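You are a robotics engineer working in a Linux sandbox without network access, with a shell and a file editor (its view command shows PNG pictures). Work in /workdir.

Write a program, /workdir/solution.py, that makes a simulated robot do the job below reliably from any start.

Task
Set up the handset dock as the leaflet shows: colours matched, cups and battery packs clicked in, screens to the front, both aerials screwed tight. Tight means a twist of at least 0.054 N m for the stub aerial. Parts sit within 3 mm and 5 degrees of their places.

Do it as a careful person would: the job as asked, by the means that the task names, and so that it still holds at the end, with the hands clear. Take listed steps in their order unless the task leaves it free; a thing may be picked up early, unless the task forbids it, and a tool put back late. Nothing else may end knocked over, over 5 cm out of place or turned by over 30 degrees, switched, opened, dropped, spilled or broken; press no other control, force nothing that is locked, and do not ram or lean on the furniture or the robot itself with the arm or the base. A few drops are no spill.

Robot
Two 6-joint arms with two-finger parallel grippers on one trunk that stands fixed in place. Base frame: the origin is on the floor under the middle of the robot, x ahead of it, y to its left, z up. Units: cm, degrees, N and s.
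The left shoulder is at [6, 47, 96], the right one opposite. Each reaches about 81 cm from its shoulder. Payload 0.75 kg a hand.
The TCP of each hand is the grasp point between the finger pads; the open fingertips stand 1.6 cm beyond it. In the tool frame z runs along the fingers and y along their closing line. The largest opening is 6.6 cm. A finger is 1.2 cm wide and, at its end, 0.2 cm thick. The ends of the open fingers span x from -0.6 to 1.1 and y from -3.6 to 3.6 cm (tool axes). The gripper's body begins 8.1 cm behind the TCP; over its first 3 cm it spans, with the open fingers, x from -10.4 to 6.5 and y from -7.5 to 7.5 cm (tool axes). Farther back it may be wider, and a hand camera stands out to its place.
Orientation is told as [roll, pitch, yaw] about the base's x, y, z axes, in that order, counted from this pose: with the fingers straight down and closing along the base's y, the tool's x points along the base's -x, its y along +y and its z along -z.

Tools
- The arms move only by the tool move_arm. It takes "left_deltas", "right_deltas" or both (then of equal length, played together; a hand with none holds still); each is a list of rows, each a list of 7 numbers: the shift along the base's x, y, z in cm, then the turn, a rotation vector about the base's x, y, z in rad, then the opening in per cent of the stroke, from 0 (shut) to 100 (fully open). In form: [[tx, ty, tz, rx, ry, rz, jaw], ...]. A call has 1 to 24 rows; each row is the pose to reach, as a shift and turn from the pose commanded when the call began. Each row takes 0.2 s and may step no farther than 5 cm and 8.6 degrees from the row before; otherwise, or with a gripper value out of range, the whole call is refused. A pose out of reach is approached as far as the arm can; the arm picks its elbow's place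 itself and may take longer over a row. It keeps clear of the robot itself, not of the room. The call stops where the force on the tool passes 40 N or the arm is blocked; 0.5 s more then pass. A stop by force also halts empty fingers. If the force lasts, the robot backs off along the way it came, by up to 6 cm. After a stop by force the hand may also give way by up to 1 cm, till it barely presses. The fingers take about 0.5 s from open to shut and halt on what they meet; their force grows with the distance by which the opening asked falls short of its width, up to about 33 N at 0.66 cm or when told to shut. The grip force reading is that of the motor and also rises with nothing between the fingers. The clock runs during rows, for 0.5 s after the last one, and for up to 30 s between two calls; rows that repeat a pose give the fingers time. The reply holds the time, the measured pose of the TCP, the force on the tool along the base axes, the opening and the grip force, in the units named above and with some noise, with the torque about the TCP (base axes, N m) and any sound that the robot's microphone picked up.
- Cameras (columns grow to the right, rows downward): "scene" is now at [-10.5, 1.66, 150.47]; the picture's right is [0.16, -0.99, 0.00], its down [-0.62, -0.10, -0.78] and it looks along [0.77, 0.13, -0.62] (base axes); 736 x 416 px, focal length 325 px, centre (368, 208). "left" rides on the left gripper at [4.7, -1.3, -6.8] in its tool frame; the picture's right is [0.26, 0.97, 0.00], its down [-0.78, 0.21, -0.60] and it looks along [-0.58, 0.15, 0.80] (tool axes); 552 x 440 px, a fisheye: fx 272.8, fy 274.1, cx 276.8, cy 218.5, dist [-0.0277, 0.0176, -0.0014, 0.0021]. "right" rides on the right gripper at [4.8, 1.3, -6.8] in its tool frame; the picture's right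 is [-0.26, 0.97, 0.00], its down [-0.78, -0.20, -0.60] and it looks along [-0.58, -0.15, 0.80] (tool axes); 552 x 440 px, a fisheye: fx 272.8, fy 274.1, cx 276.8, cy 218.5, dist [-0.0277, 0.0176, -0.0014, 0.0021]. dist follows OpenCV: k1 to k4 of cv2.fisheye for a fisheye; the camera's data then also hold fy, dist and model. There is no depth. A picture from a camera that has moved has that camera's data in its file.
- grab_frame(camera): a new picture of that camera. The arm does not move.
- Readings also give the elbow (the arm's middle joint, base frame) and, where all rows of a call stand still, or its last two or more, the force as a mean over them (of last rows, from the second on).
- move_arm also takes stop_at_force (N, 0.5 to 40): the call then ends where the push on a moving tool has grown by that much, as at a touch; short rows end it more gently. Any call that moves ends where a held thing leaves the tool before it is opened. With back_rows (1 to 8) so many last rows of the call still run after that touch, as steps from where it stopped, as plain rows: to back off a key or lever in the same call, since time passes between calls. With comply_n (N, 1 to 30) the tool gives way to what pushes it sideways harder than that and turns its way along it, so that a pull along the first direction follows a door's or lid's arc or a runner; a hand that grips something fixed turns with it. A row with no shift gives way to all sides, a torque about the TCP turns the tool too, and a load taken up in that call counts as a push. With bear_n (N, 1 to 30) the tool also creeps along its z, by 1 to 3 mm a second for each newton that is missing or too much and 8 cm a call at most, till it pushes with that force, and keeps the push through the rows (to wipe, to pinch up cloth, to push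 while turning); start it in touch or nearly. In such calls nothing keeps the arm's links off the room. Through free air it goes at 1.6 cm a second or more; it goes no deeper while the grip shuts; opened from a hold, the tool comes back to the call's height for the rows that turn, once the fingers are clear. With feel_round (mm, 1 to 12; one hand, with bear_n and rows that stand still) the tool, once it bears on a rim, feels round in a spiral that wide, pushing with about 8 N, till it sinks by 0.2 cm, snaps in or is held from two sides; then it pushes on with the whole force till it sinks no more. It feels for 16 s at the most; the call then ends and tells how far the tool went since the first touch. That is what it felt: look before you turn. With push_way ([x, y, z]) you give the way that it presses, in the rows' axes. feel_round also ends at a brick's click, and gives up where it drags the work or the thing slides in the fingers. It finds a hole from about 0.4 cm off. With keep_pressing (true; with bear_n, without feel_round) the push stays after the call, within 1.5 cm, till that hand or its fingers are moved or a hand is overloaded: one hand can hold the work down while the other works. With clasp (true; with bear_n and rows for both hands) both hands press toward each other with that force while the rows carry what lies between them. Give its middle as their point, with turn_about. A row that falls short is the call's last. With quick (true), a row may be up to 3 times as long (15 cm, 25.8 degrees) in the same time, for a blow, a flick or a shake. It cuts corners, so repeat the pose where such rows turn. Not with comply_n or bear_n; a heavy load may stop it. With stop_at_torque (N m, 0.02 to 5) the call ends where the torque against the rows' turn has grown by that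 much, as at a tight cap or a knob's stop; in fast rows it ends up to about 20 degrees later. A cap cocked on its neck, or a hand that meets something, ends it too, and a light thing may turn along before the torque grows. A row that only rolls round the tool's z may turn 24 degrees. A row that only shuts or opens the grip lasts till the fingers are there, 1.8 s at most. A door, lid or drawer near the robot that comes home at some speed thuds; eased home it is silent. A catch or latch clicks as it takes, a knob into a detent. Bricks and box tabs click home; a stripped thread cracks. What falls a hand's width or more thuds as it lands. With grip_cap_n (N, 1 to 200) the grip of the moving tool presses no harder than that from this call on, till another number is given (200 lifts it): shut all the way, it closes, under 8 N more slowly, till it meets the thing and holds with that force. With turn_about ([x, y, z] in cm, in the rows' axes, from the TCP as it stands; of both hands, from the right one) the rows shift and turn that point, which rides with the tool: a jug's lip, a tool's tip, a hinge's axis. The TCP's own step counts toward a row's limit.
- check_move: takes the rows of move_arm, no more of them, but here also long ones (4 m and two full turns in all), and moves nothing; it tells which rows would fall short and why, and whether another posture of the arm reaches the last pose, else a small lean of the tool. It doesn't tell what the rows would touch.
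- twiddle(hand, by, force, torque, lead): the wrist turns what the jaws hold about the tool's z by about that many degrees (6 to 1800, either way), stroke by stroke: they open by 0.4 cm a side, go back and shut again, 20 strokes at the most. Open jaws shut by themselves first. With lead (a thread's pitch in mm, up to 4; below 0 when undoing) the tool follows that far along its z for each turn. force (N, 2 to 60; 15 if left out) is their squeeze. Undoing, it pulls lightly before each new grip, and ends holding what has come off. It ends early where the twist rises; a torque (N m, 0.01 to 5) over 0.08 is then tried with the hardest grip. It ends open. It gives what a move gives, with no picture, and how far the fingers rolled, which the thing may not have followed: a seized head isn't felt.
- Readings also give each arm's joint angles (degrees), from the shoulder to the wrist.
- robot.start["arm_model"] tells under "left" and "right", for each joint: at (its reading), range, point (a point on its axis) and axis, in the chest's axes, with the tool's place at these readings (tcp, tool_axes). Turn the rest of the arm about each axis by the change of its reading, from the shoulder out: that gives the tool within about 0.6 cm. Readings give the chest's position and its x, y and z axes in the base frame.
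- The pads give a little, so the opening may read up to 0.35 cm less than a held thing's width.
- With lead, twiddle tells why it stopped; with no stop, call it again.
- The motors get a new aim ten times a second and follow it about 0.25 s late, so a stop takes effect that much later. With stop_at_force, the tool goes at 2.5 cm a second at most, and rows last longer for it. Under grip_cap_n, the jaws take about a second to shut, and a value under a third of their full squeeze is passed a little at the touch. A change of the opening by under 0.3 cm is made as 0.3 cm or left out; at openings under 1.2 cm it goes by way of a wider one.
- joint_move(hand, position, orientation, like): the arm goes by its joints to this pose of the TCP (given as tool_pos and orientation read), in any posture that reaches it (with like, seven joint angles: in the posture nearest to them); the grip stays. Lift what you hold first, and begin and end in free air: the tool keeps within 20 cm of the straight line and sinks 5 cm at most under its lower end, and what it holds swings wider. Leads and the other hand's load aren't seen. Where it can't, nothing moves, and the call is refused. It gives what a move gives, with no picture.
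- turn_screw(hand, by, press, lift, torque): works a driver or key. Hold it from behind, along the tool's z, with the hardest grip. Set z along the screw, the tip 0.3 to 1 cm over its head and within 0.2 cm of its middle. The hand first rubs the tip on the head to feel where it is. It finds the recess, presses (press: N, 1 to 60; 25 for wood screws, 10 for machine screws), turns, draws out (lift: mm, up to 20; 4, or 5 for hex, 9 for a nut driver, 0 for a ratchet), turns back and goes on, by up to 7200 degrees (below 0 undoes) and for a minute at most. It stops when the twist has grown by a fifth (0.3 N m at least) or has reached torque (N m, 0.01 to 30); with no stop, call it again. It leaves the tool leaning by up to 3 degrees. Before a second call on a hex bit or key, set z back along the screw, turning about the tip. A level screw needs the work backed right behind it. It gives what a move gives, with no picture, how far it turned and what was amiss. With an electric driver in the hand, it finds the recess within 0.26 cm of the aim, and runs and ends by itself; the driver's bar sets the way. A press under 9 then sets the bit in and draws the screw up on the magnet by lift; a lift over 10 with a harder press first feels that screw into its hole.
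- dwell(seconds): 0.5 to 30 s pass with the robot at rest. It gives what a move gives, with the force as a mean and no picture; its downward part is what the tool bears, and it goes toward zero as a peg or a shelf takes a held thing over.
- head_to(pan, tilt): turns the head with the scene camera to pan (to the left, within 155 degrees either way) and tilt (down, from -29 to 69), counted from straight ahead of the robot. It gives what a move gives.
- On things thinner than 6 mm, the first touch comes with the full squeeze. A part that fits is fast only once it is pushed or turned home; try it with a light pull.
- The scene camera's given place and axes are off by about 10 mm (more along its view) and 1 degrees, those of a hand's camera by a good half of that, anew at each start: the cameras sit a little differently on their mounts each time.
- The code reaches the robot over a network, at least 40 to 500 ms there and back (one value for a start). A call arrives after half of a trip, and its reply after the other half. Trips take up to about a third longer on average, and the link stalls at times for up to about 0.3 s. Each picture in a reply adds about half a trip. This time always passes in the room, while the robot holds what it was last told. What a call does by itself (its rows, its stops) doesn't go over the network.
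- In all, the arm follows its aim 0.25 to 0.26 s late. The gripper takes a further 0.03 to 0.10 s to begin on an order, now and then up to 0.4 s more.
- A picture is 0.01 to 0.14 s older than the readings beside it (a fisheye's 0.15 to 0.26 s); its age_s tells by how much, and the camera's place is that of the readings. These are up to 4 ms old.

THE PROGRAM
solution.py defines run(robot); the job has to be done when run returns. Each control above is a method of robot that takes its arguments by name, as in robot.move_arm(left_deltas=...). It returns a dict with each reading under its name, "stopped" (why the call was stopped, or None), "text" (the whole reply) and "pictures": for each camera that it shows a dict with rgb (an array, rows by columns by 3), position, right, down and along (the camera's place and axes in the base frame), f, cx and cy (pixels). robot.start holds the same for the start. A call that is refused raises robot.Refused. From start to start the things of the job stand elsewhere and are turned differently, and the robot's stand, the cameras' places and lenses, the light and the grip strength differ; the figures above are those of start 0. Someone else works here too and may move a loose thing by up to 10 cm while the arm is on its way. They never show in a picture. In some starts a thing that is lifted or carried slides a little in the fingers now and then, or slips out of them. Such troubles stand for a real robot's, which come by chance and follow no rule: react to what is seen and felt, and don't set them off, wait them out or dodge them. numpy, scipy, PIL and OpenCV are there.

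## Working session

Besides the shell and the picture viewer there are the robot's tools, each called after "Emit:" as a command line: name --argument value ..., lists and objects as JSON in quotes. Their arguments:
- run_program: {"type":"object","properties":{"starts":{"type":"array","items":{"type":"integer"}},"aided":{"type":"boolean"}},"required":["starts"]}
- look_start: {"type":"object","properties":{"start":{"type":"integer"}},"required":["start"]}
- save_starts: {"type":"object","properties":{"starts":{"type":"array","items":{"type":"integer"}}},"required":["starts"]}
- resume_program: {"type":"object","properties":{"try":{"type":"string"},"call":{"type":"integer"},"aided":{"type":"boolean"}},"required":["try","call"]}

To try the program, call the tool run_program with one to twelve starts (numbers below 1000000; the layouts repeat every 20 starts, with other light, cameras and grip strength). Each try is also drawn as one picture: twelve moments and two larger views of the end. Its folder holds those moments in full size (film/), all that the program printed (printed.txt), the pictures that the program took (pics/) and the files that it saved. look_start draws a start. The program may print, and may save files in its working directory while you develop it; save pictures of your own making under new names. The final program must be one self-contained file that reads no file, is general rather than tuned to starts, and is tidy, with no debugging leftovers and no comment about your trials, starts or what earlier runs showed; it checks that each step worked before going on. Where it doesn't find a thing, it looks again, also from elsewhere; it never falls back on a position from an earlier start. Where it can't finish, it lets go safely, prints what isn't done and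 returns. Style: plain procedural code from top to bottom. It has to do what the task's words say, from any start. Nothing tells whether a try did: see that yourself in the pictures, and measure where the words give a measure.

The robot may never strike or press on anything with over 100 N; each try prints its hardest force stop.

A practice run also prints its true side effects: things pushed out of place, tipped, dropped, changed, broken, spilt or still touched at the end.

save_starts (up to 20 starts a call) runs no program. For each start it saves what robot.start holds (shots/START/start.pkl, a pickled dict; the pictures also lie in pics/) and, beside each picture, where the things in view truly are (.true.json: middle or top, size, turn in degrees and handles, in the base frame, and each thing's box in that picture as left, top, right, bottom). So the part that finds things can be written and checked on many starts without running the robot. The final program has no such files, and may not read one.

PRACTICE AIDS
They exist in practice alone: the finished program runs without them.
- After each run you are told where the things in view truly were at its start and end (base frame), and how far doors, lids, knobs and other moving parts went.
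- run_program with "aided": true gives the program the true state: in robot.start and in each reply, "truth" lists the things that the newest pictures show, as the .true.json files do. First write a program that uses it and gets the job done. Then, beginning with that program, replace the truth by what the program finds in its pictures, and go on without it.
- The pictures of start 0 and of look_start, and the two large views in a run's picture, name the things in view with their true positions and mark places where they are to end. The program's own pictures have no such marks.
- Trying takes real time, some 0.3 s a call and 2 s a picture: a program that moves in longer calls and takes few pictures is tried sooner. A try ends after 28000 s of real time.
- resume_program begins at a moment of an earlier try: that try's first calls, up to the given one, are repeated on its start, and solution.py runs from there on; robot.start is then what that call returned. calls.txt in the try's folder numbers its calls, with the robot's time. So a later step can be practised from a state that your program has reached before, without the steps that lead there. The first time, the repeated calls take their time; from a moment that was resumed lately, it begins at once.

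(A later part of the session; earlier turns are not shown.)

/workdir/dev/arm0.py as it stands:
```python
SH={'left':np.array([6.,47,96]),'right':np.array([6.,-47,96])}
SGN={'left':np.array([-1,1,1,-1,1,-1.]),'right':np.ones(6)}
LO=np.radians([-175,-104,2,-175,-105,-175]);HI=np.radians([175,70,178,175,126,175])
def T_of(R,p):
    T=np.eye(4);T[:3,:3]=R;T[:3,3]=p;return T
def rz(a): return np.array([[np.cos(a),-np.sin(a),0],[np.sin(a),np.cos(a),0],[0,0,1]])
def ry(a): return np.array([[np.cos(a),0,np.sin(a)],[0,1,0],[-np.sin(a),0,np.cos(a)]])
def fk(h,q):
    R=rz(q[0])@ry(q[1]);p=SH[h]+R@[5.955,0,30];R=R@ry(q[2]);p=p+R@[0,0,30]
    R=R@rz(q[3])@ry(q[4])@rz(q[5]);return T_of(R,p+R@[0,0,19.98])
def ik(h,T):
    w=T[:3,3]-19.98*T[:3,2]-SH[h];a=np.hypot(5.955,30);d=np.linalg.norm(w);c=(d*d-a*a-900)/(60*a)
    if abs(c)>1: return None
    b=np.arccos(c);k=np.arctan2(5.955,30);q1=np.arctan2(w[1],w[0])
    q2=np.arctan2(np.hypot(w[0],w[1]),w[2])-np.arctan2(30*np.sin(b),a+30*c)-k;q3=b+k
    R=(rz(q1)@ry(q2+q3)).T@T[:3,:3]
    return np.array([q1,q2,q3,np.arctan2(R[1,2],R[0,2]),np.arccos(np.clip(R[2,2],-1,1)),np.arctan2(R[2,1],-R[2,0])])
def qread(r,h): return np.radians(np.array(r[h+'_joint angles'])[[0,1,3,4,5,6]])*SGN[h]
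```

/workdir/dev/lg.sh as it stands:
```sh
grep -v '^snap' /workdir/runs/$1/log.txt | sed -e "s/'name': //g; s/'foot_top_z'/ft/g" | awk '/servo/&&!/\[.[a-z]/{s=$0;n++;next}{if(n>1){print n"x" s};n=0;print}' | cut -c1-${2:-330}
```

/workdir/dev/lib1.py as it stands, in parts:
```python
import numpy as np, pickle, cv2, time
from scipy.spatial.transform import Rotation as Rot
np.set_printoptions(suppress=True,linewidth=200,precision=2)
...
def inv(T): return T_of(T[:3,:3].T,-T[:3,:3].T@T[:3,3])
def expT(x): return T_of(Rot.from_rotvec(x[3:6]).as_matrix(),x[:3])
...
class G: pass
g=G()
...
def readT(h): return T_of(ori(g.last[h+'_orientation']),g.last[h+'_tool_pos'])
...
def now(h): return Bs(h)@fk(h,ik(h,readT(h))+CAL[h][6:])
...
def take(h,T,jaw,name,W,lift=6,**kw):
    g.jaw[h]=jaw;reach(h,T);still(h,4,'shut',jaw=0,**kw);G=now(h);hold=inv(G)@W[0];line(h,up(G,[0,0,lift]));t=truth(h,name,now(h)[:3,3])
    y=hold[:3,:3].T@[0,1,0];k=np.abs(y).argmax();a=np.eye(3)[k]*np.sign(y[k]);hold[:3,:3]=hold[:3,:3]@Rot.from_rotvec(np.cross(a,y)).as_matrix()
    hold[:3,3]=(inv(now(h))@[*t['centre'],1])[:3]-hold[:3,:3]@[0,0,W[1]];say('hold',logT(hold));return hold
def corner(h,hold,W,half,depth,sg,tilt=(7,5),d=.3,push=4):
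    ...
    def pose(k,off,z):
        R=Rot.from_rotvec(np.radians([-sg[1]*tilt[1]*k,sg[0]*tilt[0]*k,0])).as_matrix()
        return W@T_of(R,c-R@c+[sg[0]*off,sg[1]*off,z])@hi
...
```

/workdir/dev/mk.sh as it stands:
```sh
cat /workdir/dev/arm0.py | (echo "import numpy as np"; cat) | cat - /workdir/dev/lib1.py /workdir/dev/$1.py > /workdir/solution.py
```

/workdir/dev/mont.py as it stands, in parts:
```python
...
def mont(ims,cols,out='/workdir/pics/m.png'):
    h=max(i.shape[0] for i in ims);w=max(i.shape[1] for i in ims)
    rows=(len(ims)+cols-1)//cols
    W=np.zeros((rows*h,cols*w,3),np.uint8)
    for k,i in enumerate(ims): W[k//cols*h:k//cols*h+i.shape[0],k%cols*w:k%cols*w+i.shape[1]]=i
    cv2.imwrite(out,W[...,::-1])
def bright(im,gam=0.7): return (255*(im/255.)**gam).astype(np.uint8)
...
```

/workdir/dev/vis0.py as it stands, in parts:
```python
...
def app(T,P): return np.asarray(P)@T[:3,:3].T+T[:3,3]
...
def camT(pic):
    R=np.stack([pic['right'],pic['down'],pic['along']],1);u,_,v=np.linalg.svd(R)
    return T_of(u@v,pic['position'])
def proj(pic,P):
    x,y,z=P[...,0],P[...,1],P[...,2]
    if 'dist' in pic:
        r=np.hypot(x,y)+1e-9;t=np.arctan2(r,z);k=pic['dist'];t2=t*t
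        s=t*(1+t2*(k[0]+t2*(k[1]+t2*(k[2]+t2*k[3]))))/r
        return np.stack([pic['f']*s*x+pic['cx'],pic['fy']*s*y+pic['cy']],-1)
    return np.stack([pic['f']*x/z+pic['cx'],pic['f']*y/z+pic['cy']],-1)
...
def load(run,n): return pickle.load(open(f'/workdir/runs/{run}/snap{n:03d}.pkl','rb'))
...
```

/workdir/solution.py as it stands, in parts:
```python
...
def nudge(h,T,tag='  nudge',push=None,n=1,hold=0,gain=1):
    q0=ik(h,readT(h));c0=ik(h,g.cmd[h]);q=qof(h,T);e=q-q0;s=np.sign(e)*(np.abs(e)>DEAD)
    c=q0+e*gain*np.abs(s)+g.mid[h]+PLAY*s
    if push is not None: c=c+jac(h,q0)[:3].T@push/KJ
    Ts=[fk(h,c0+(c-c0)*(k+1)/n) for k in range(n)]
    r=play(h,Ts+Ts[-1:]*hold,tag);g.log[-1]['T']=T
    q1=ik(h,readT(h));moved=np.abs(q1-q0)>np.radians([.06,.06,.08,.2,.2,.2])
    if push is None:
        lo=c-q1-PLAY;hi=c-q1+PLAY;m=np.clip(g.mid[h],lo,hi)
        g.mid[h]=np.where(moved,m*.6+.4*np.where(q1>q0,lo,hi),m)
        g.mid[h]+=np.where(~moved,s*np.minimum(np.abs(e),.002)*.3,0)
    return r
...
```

```bash
cd /workdir && python3 - <<'E'
s=open('dev/lib1.py').read()
s=s.replace("hold[:3,3]=(inv(now(h))@[*t['centre'],1])[:3]-hold[:3,:3]@[0,0,W[1]];say","p=(inv(now(h))@[*t['centre'],1])[:3]-hold[:3,:3]@[0,0,W[1]]\n    if np.linalg.norm(p-hold[:3,3])<3: hold[:3,3]=p\n    say")
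open('dev/lib1.py','w').write(s)
E
sh dev/mk.sh x5; python3 /tmp/dry.py 2>&1 | tail -20
```

```text
  File "/workdir/solution.py", line 161, in run
    W=Z(0,[46.5,7,75.6+2.22]);jgo(h,up(W@inv(hold),[0,-5,14]));corner(h,hold,W,(1.9,3.1),.7,(1,1));truth(h,'blue cup')
                                                               ~~~~~~^^^^^^^^^^^^^^^^^^^^^^^^^^^^^
  File "/workdir/solution.py", line 136, in corner
    nudge(h,pose(1,.1,depth-.55),'  servo',push=dn*.5+sd*.5,n=2);rep('slide')
    ~~~~~^^^^^^^^^^^^^^^^^^^^^^^^^^^^^^^^^^^^^^^^^^^^^^^^^^^^^^^
  File "/workdir/solution.py", line 91, in nudge
    r=play(h,Ts+Ts[-1:]*hold,tag);g.log[-1]['T']=T
  File "/workdir/solution.py", line 53, in play
    r=g.robot.move_arm(**{h+'_deltas':rows},**kw);g.cmd[h]=Ts[i:i+24][-1];g.last=r
  File "/tmp/dry.py", line 13, in move_arm
    s.T[h]=S['T_of'](Rot.from_rotvec(w[3:6]).as_matrix()@T[:3,:3],T[:3,3]+w[:3]);s.out(h)
                                                                                 ~~~~~^^^
  File "/tmp/dry.py", line 7, in out
    q=S['ik'](h,s.T[h]);assert q is not None and (q>S['LO']).all() and (q<S['HI']).all() and q[4]>.15 and q[2]>.35,(h,np.degrees(q),s.T[h])
                               ^^^^^^^^^^^^^^^^^^^^^^^^^^^^^^^^^^^^^^^^^^^^^^^^^^^^^^^^^^^^^^^^^^^^^^^^^^^^^^^^^^^
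AssertionError: ('right', array([ 43.11,  71.07,  23.9 ,  33.98,  67.16, -51.8 ]), array([[-0.1 , -0.99, -0.12, 47.59],
       [-0.8 ,  0.01,  0.59,  6.02],
       [-0.59,  0.16, -0.8 , 81.61],
       [ 0.  ,  0.  ,  0.  ,  1.  ]]))
```

```bash
cd /workdir && sed -i 's/W=Z(0,\[46.5,7,75.6+2.22\])/W=Z(0,[46.5,-3,75.6+2.22])/' dev/x5.py; sh dev/mk.sh x5; sed -i 's/g.mid\[h\]=np.where(moved/g.mid[h]=g.mid[h] if hasattr(g.robot,"out") else np.where(moved/' solution.py; python3 /tmp/dry.py 2>&1 | tail -20 | grep -v '^ *[~^]*$' | cut -c1-200
```

```text
dry ok
```

Emit:
run_program --starts '[30]' --aided true

```text
start 30: the program crashed; ended at 113 s after 79 calls; force stops 1, the hardest at 47 N; side effects: dock base is still touched; dock cup blue is still touched; picture: runs/012_start30/film.png
truly, at the start (base frame, cm): blue handset middle [49.0, 36.5, 76.9], turned -88.0 degrees; blue stylus middle [36.2, -29.9, 81.0], turned -90.0 degrees; green handset middle [49.0, 45.0, 76.9], turned -92.0 degrees; green stylus middle [36.2, -18.9, 81.0], turned -90.0 degrees; yellow handset middle [49.0, 28.0, 76.9], turned -89.0 degrees; yellow stylus middle [36.2, -24.4, 81.0], turned -90.0 degrees; blue cup middle [53.0, -29.0, 77.7], turned -86.0 degrees; battery pack middle [34.5, 31.0, 76.5], turned -93.0 degrees; green cup middle [53.0, -18.5, 77.7], turned -93.0 degrees; battery pack middle [34.5, 23.0, 76.5], turned -88.0 degrees; yellow cup middle [44.5, -24.5, 77.7], turned -88.0 degrees; battery pack middle [34.5, 15.0, 76.5], turned -86.0 degrees; stub aerial middle [43.5, -16.5, 80.2], turned -90.0 degrees; stub aerial middle [43.5, -32.5, 80.2], turned -90.0 degrees; charging dock middle [46.5, 6.0, 77.6], turned -90.0 degrees; dock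 board middle [43.0, 6.0, 76.4], turned -90.0 degrees
truly, at the end (base frame, cm): blue handset middle [49.0, 36.5, 76.9], turned -88.0 degrees; blue stylus middle [36.3, -29.8, 81.0], turned -91.0 degrees; green handset middle [49.0, 45.0, 76.9], turned -92.0 degrees; green stylus middle [36.3, -18.8, 81.0], turned -90.0 degrees; yellow handset middle [49.0, 28.0, 76.9], turned -89.0 degrees; yellow stylus middle [36.3, -24.3, 81.0], turned -91.0 degrees; blue cup middle [46.8, -2.7, 80.7], turned -88.0 degrees; battery pack middle [34.5, 31.0, 76.5], turned -93.0 degrees; green cup middle [53.0, -18.5, 77.7], turned -93.0 degrees; battery pack middle [34.5, 23.0, 76.5], turned -88.0 degrees; yellow cup middle [44.5, -24.5, 77.7], turned -88.0 degrees; battery pack middle [34.5, 15.0, 76.5], turned -86.0 degrees; stub aerial middle [43.5, -16.5, 80.2], turned -90.0 degrees; stub aerial middle [43.5, -32.5, 80.2], turned -90.0 degrees; dock board middle [43.0, 6.0, 76.4], turned -90.0 degrees; charging dock middle [46.8, 6.2, 77.6], turned -89.0 degrees
truly, parts that move: right drawer of the table slides from 0 (shut) to 310 (open) mm: 0 at the start, 0 to 0 on the way, 0 at the end
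Traceback (most recent call last):
  File "solution.py", line 162, in run
    press(h,hold,W,(6,10,14,18,22,26,30));truth(h,'blue cup');leave(h,85,12);truth(h,'blue cup')
    ~~~~~^^^^^^^^^^^^^^^^^^^^^^^^^^^^^^^^
  File "solution.py", line 142, in press
    r=nudge(h,W@inv(hold),f'press{p}',push=W[:3,:3]@[0,0,-p],n=2,hold=3);part(h,hold,W,'press')
  File "solution.py", line 91, in nudge
    r=play(h,Ts+Ts[-1:]*hold,tag);g.log[-1]['T']=T
  File "solution.py", line 53, in play
    r=g.robot.move_arm(**{h+'_deltas':rows},**kw);g.cmd[h]=Ts[i:i+24][-1];g.last=r
Refused: row 1 steps farther than a row can; nothing moved
```

```bash
cd /workdir && sh dev/lg.sh 012_start30 260 | grep -v '^jgo\|^line\|x  servo' | head -120
```

```text
sync t1.4 [ 31.97  30.16 103.66] [-0.9  4.4 -5. ] F[5.8, -4.0, 2.8] M[0.02, 0.07, 0.11] gap 6.6 0.1 
[ 0.25 -1.25  0.17  0.05 -0.09  0.14]
sync t2.7 [ 32.23 -29.9  103.44] [-3.8 -1.1  0.4] F[4.6, 3.9, 2.1] M[-0.05, 0.07, -0.05] gap 6.6 0.1 
[-0.27 -1.15 -0.09 -0.08 -0.15 -0.16]
   TRUTH {'blue cup', 'centre': [53.0, -29.0, 77.7], 'yaw': -86.0, 'tilt': 0, ft: [75.6, 79.8]}
   TRUTH {'blue cup', 'centre': [53.0, -29.0, 77.7], 'yaw': -86.0, 'tilt': 0, ft: [75.6, 79.8]}
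shut t72.1 [ 52.82 -29.54  77.55] [  1.  -39.8  93.2] F[7.6, 0.35, -0.54] M[-0.03, 0.1, 0.07] gap 3.73 29.7 
   TRUTH {'blue cup', 'centre': [52.5, -29.1, 91.1], 'yaw': -86.0, 'tilt': 0, ft: [89.0, 93.3]}
hold [ 0.9  -0.06  1.83  1.82 -1.82 -0.66]
       hover corner [-0.52 -0.44  0.29] [-5.4  7.8  0. ] F [-0.1, -1.1, -1.1]
       down corner [-0.39 -0.42  0.33] [-5.3  7.3 -0. ] F [3.5, 1.2, -0.9]
       down corner [-0.35 -0.39  0.18] [-5.2  7.3 -0.1] F [-6.0, -4.5, 3.6]
       down corner [-0.28 -0.32  0.17] [-5.   7.3 -0.1] F [-7.3, -6.7, 4.7]
       touch corner [-0.26 -0.32  0.17] [-5.1  7.1  0.1] F [1.2, -0.1, 5.8]
       slide corner [-0.17 -0.22  0.06] [-5.6  7.5  0.3] F [-17.1, -16.9, 16.9]
       slide corner [-0.15 -0.21  0.05] [-5.6  7.6  0.3] F [-18.4, -19.0, 18.0]
       untilt corner [0.37 0.22 0.21] [-3.1  3.7 -0. ] F [3.6, 1.8, 7.8]
       untilt corner [0.37 0.22 0.39] [-1.4  1.6  0.1] F [4.2, 2.5, 8.8]
       untilt corner [0.45 0.25 0.61] [ 0.1 -0.4 -0.2] F [2.2, 0.4, 9.8]
       relax corner [0.45 0.26 0.66] [ 0.3 -1.  -0. ] F [1.1, 2.4, 12.3]
   TRUTH {'blue cup', 'centre': [46.8, -2.8, 80.6], 'yaw': -90.0, 'tilt': 2, ft: [78.4, 82.8]}
press6 t104.5 [46.86 -3.22 80.4 ] [ -1.5 -40.   91.1] F[-2.43, 0.35, 18.91] M[0.15, 0.31, -0.23] gap 3.7 30.1 
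       press part err [0.46 0.26 0.6 ] [ 0.2 -1.1  0.2]
press10 t106.2 [46.85 -3.2  80.42] [ -2.3 -39.4  92. ] F[0.3, 3.63, 22.43] M[0.27, 0.28, -0.32] gap 3.7 30.0 
       press part err [0.46 0.27 0.62] [-0.3 -1.8  0.6]
press14 t107.9 [46.84 -3.18 80.42] [ -2.9 -39.1  92.8] F[1.53, 5.21, 28.88] M[0.39, 0.47, -0.46] gap 3.7 30.2 
       press part err [0.47 0.28 0.62] [-0.6 -2.2  1. ]
press18 t109.6 [46.83 -3.19 80.44] [ -3.6 -38.5  93.7] F[1.66, 7.36, 32.09] M[0.52, 0.64, -0.71] gap 3.73 29.9 
       press part err [0.47 0.25 0.64] [-1.2 -2.9  1.4]
press22 t111.3 [46.83 -3.16 80.45] [ -4.3 -37.8  94.6] F[0.54, 7.12, 37.83] M[0.66, 0.53, -1.06] gap 3.73 29.3 
       press part err [0.49 0.26 0.64] [-1.9 -3.4  1.9]
press26 t112.4 [46.76 -3.12 80.53] [ -4.4 -37.6  94.8] F[-2.1, -2.3, 1.3] M[-0.06, -0.04, 0.0] gap 3.73 30.2 ['stopped in row 2 (right hand): the force on the tool passed its limit at 47 N (the readings are from after the stop); the commanded pose is now the m
       press part err [0.42 0.29 0.72] [-2.1 -3.5  2. ]
```

```bash
cd /workdir
cat > /tmp/s.py <<'E'
import sys;sys.path.insert(0,'/workdir/dev')
exec(open('/workdir/dev/arm0.py').read().replace('SH=','import numpy as np\nSH=',1));exec(open('/workdir/dev/lib1.py').read())
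from vis0 import proj,app,load,camT,rays;from mont import mont,bright
HB=[(-2.2,2.6,-7.5,7.5,-11,-8.1),(-10.4,-5.8,-2.2,2.2,-12.8,-8.6),(3,6.5,-.5,3.3,-10,-6.5),(-2.2,2.2,-2.8,2.8,-22,-11),(-1,1,3.3,4,0,1.6),(-2.6,2.6,3.8,6,-8,-4)]
ims=[]
for n in range(4):
    r=load('012_start30',n);g.last=r['read'];pic=r['pic']
    C=now('right')@inv(readT('right'))@camT(pic)@expT(np.array([.22,.12,-1.06,-.0045,-.002,-.0006]));T=now('left')
    im=cv2.resize(bright(pic['rgb'],.55),None,fx=3,fy=3,interpolation=cv2.INTER_CUBIC)
    for b in HB:
        b=np.reshape(b,(3,2))
        for a in range(3):
            for u in b[(a+1)%3]:
                for v in b[(a+2)%3]:
                    Pt=np.zeros((8,3));Pt[:,a]=np.linspace(*b[a],8);Pt[:,(a+1)%3]=u;Pt[:,(a+2)%3]=v
                    cv2.polylines(im,[((proj(pic,app(inv(C)@T,Pt))+.5)*3).astype(np.int32)],False,(255,0,255),1)
    ims.append(im[::-1,::-1][:,300:1200].copy()[100:1100])
mont(ims,2)
E
python3 /tmp/s.py
```

```text
(no output)
```

View /workdir/pics/m.png

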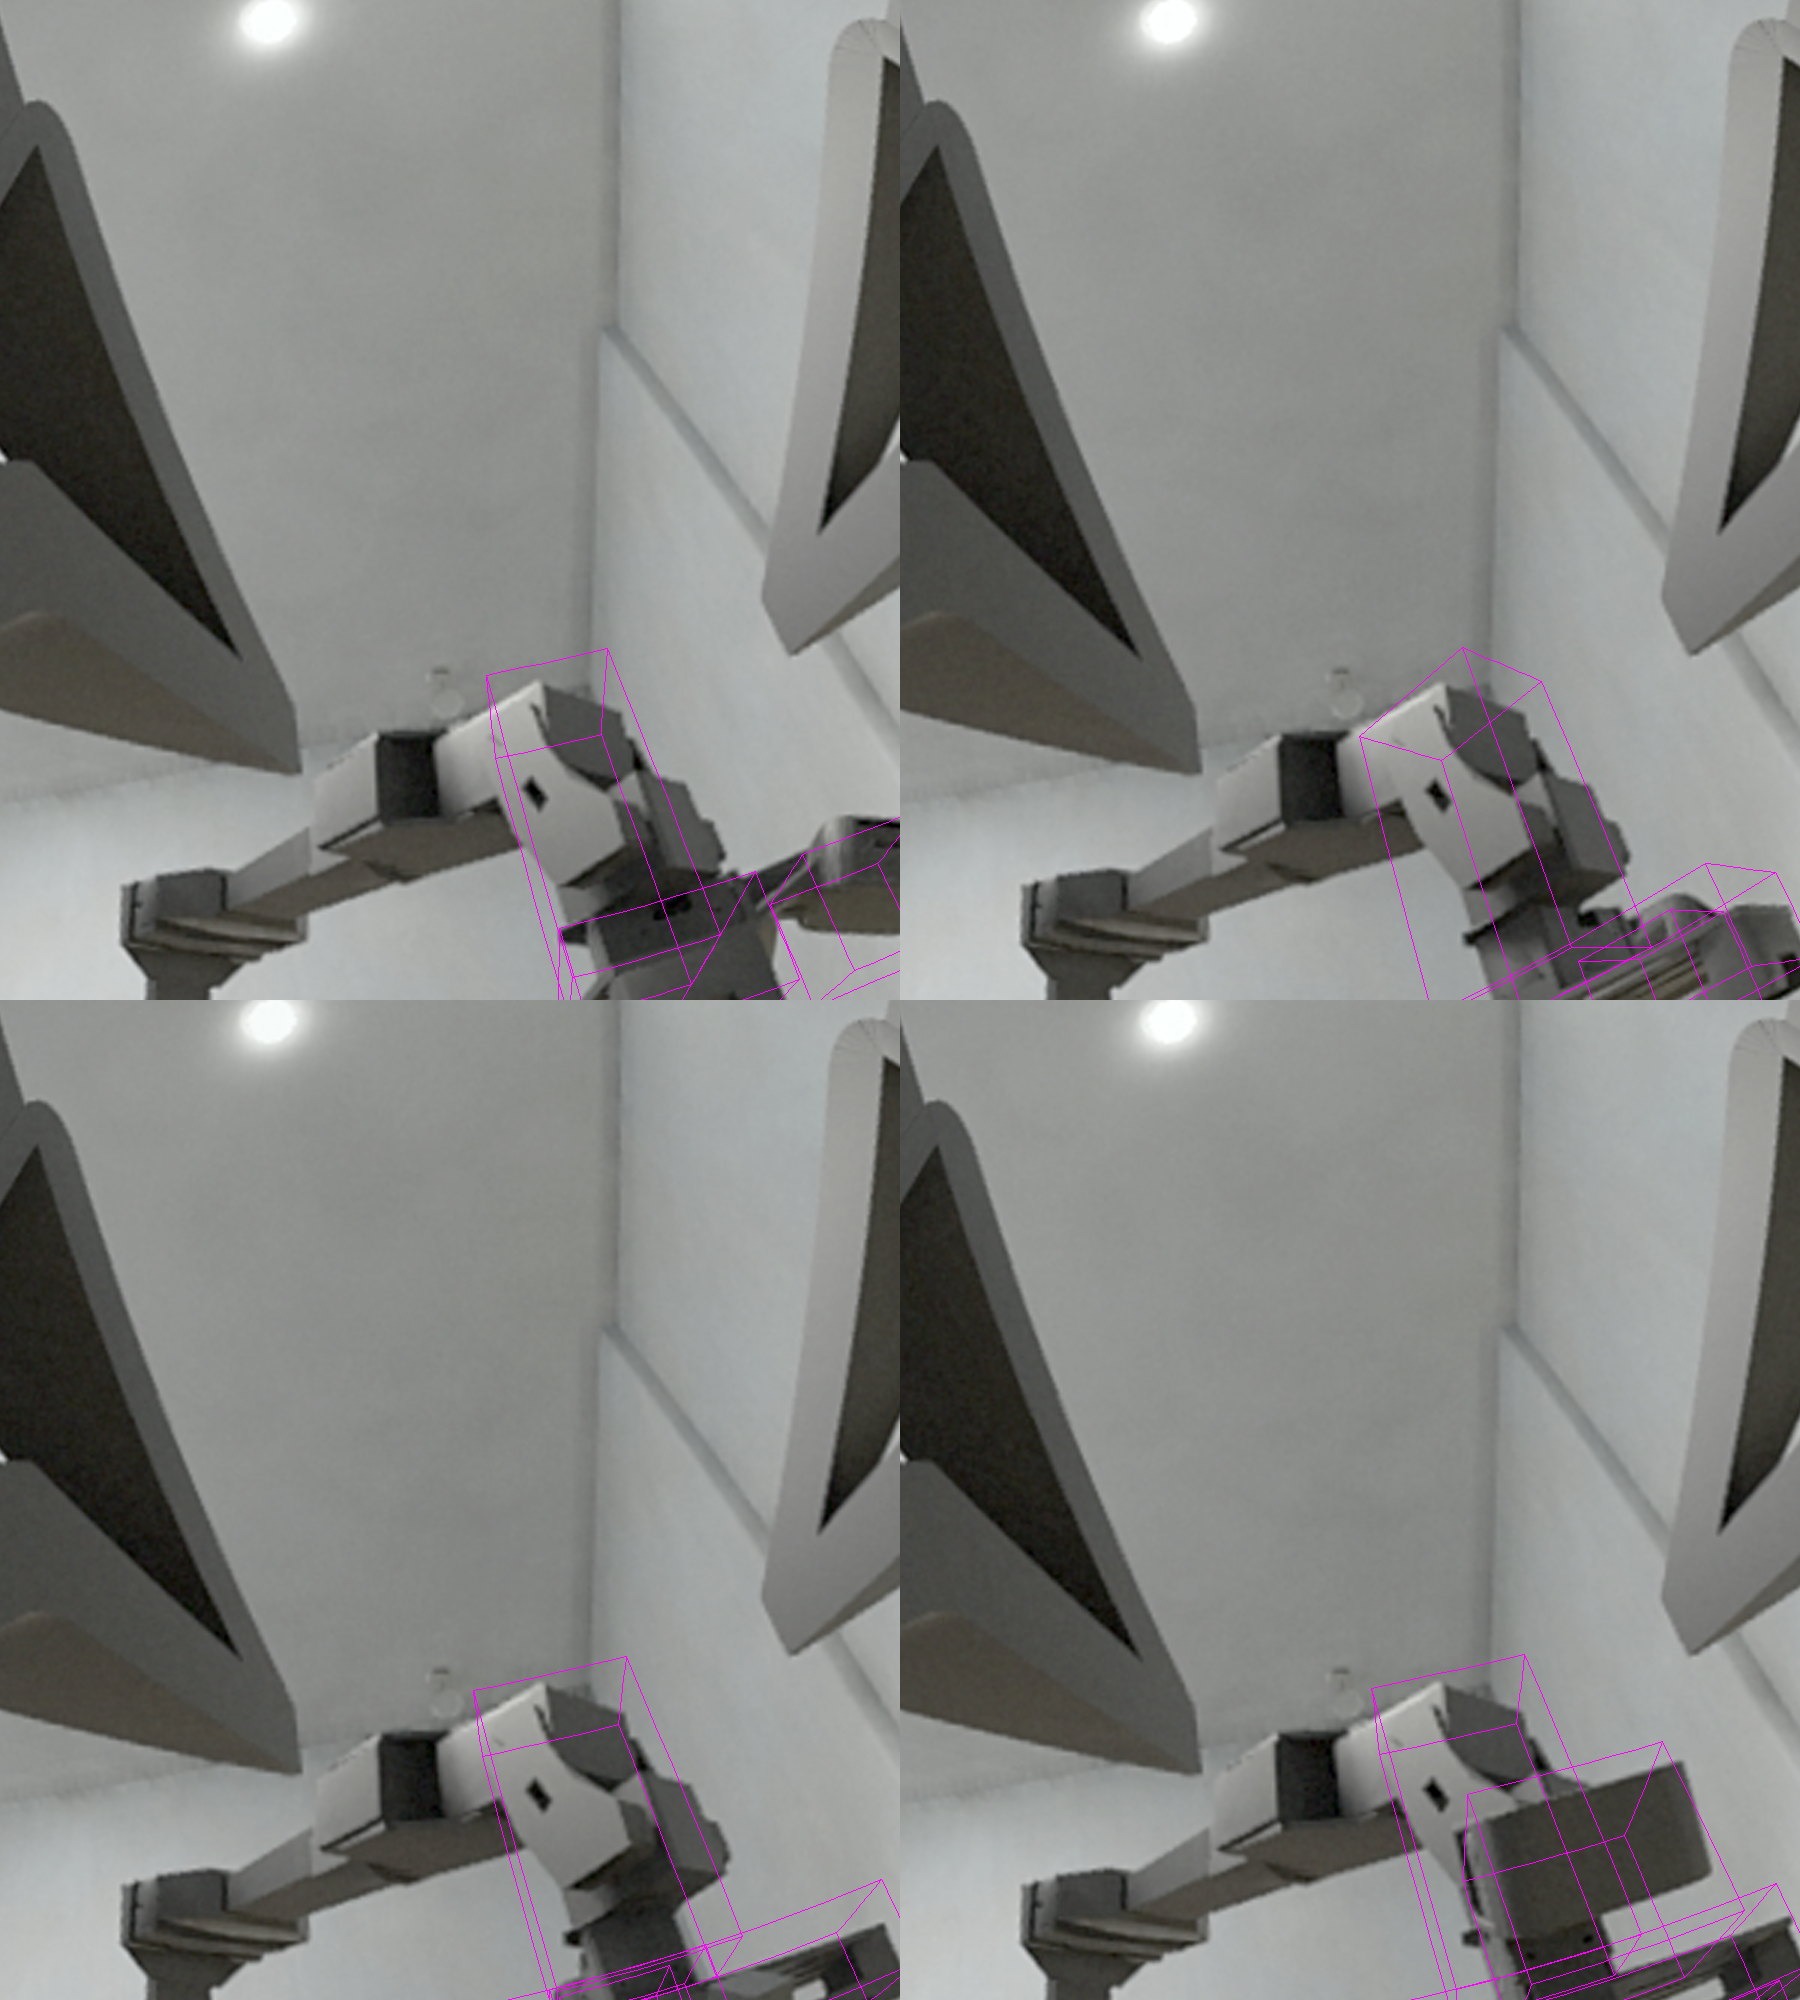

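```bash
cd /workdir; ls -la . dev keep
```

```text
.:
total 56
drwxr-xr-x  8 agent agent  4096 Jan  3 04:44 .
drwxr-xr-x 22 root  root   4096 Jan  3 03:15 ..
drwxr-xr-x  2 agent agent  4096 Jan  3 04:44 dev
drwxr-xr-x  2 agent agent  4096 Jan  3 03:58 keep
drwxr-xr-x  2 agent agent  4096 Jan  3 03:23 pics
drwxr-xr-x 14 agent agent  4096 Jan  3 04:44 runs
drwxr-xr-x 22 agent agent  4096 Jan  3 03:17 shots
-rw-r--r--  1 agent agent 12419 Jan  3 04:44 solution.py
drwxr-xr-x  3 agent agent  4096 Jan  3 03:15 start0
-rw-r--r--  1 agent agent   956 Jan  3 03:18 summ.py

dev:
total 108
drwxr-xr-x 2 agent agent 4096 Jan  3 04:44 .
drwxr-xr-x 8 agent agent 4096 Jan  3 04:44 ..
-rw-r--r-- 1 agent agent 1129 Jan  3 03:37 arm0.py
-rw-r--r-- 1 agent agent 1903 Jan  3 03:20 base.py
-rw-r--r-- 1 agent agent  371 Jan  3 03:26 crop.py
-rw-r--r-- 1 agent agent 1084 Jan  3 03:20 e1.py
-rw-r--r-- 1 agent agent 1385 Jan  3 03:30 e2.py
-rw-r--r-- 1 agent agent 2287 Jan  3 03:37 e3.py
-rw-r--r-- 1 agent agent 1566 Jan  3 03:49 e4.py
-rw-r--r-- 1 agent agent 2520 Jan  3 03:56 fit1.py
-rw-r--r-- 1 agent agent  826 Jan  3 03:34 kin.py
-rw-r--r-- 1 agent agent  184 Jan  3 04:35 lg.sh
-rw-r--r-- 1 agent agent 8258 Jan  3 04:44 lib1.py
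-rw-r--r-- 1 agent agent  131 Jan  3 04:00 mk.sh
-rw-r--r-- 1 agent agent  904 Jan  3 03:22 mont.py
-rw-r--r-- 1 agent agent  740 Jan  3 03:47 plot.py
-rw-r--r-- 1 agent agent 3492 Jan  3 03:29 shapes0.py
-rw-r--r-- 1 agent agent 1720 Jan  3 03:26 vis0.py
-rw-r--r-- 1 agent agent 7640 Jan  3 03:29 vis1.py
-rw-r--r-- 1 agent agent 2213 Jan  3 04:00 x1.py
-rw-r--r-- 1 agent agent  745 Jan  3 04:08 x2.py
-rw-r--r-- 1 agent agent  727 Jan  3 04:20 x3.py
-rw-r--r-- 1 agent agent 2357 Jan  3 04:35 x4.py
-rw-r--r-- 1 agent agent 2973 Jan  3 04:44 x5.py

keep:
total 704
drwxr-xr-x 2 agent agent   4096 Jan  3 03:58 .
drwxr-xr-x 8 agent agent   4096 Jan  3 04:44 ..
-rw-r--r-- 1 agent agent   2736 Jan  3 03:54 ba.py
-rw-r--r-- 1 agent agent 201611 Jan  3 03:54 cal.pkl
-rw-r--r-- 1 agent agent   2073 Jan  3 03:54 cal.py
-rw-r--r-- 1 agent agent 491333 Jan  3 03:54 cams2.pkl
-rw-r--r-- 1 agent agent   2688 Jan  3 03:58 f2.pkl
-rw-r--r-- 1 agent agent   3988 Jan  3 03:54 f2.py
```

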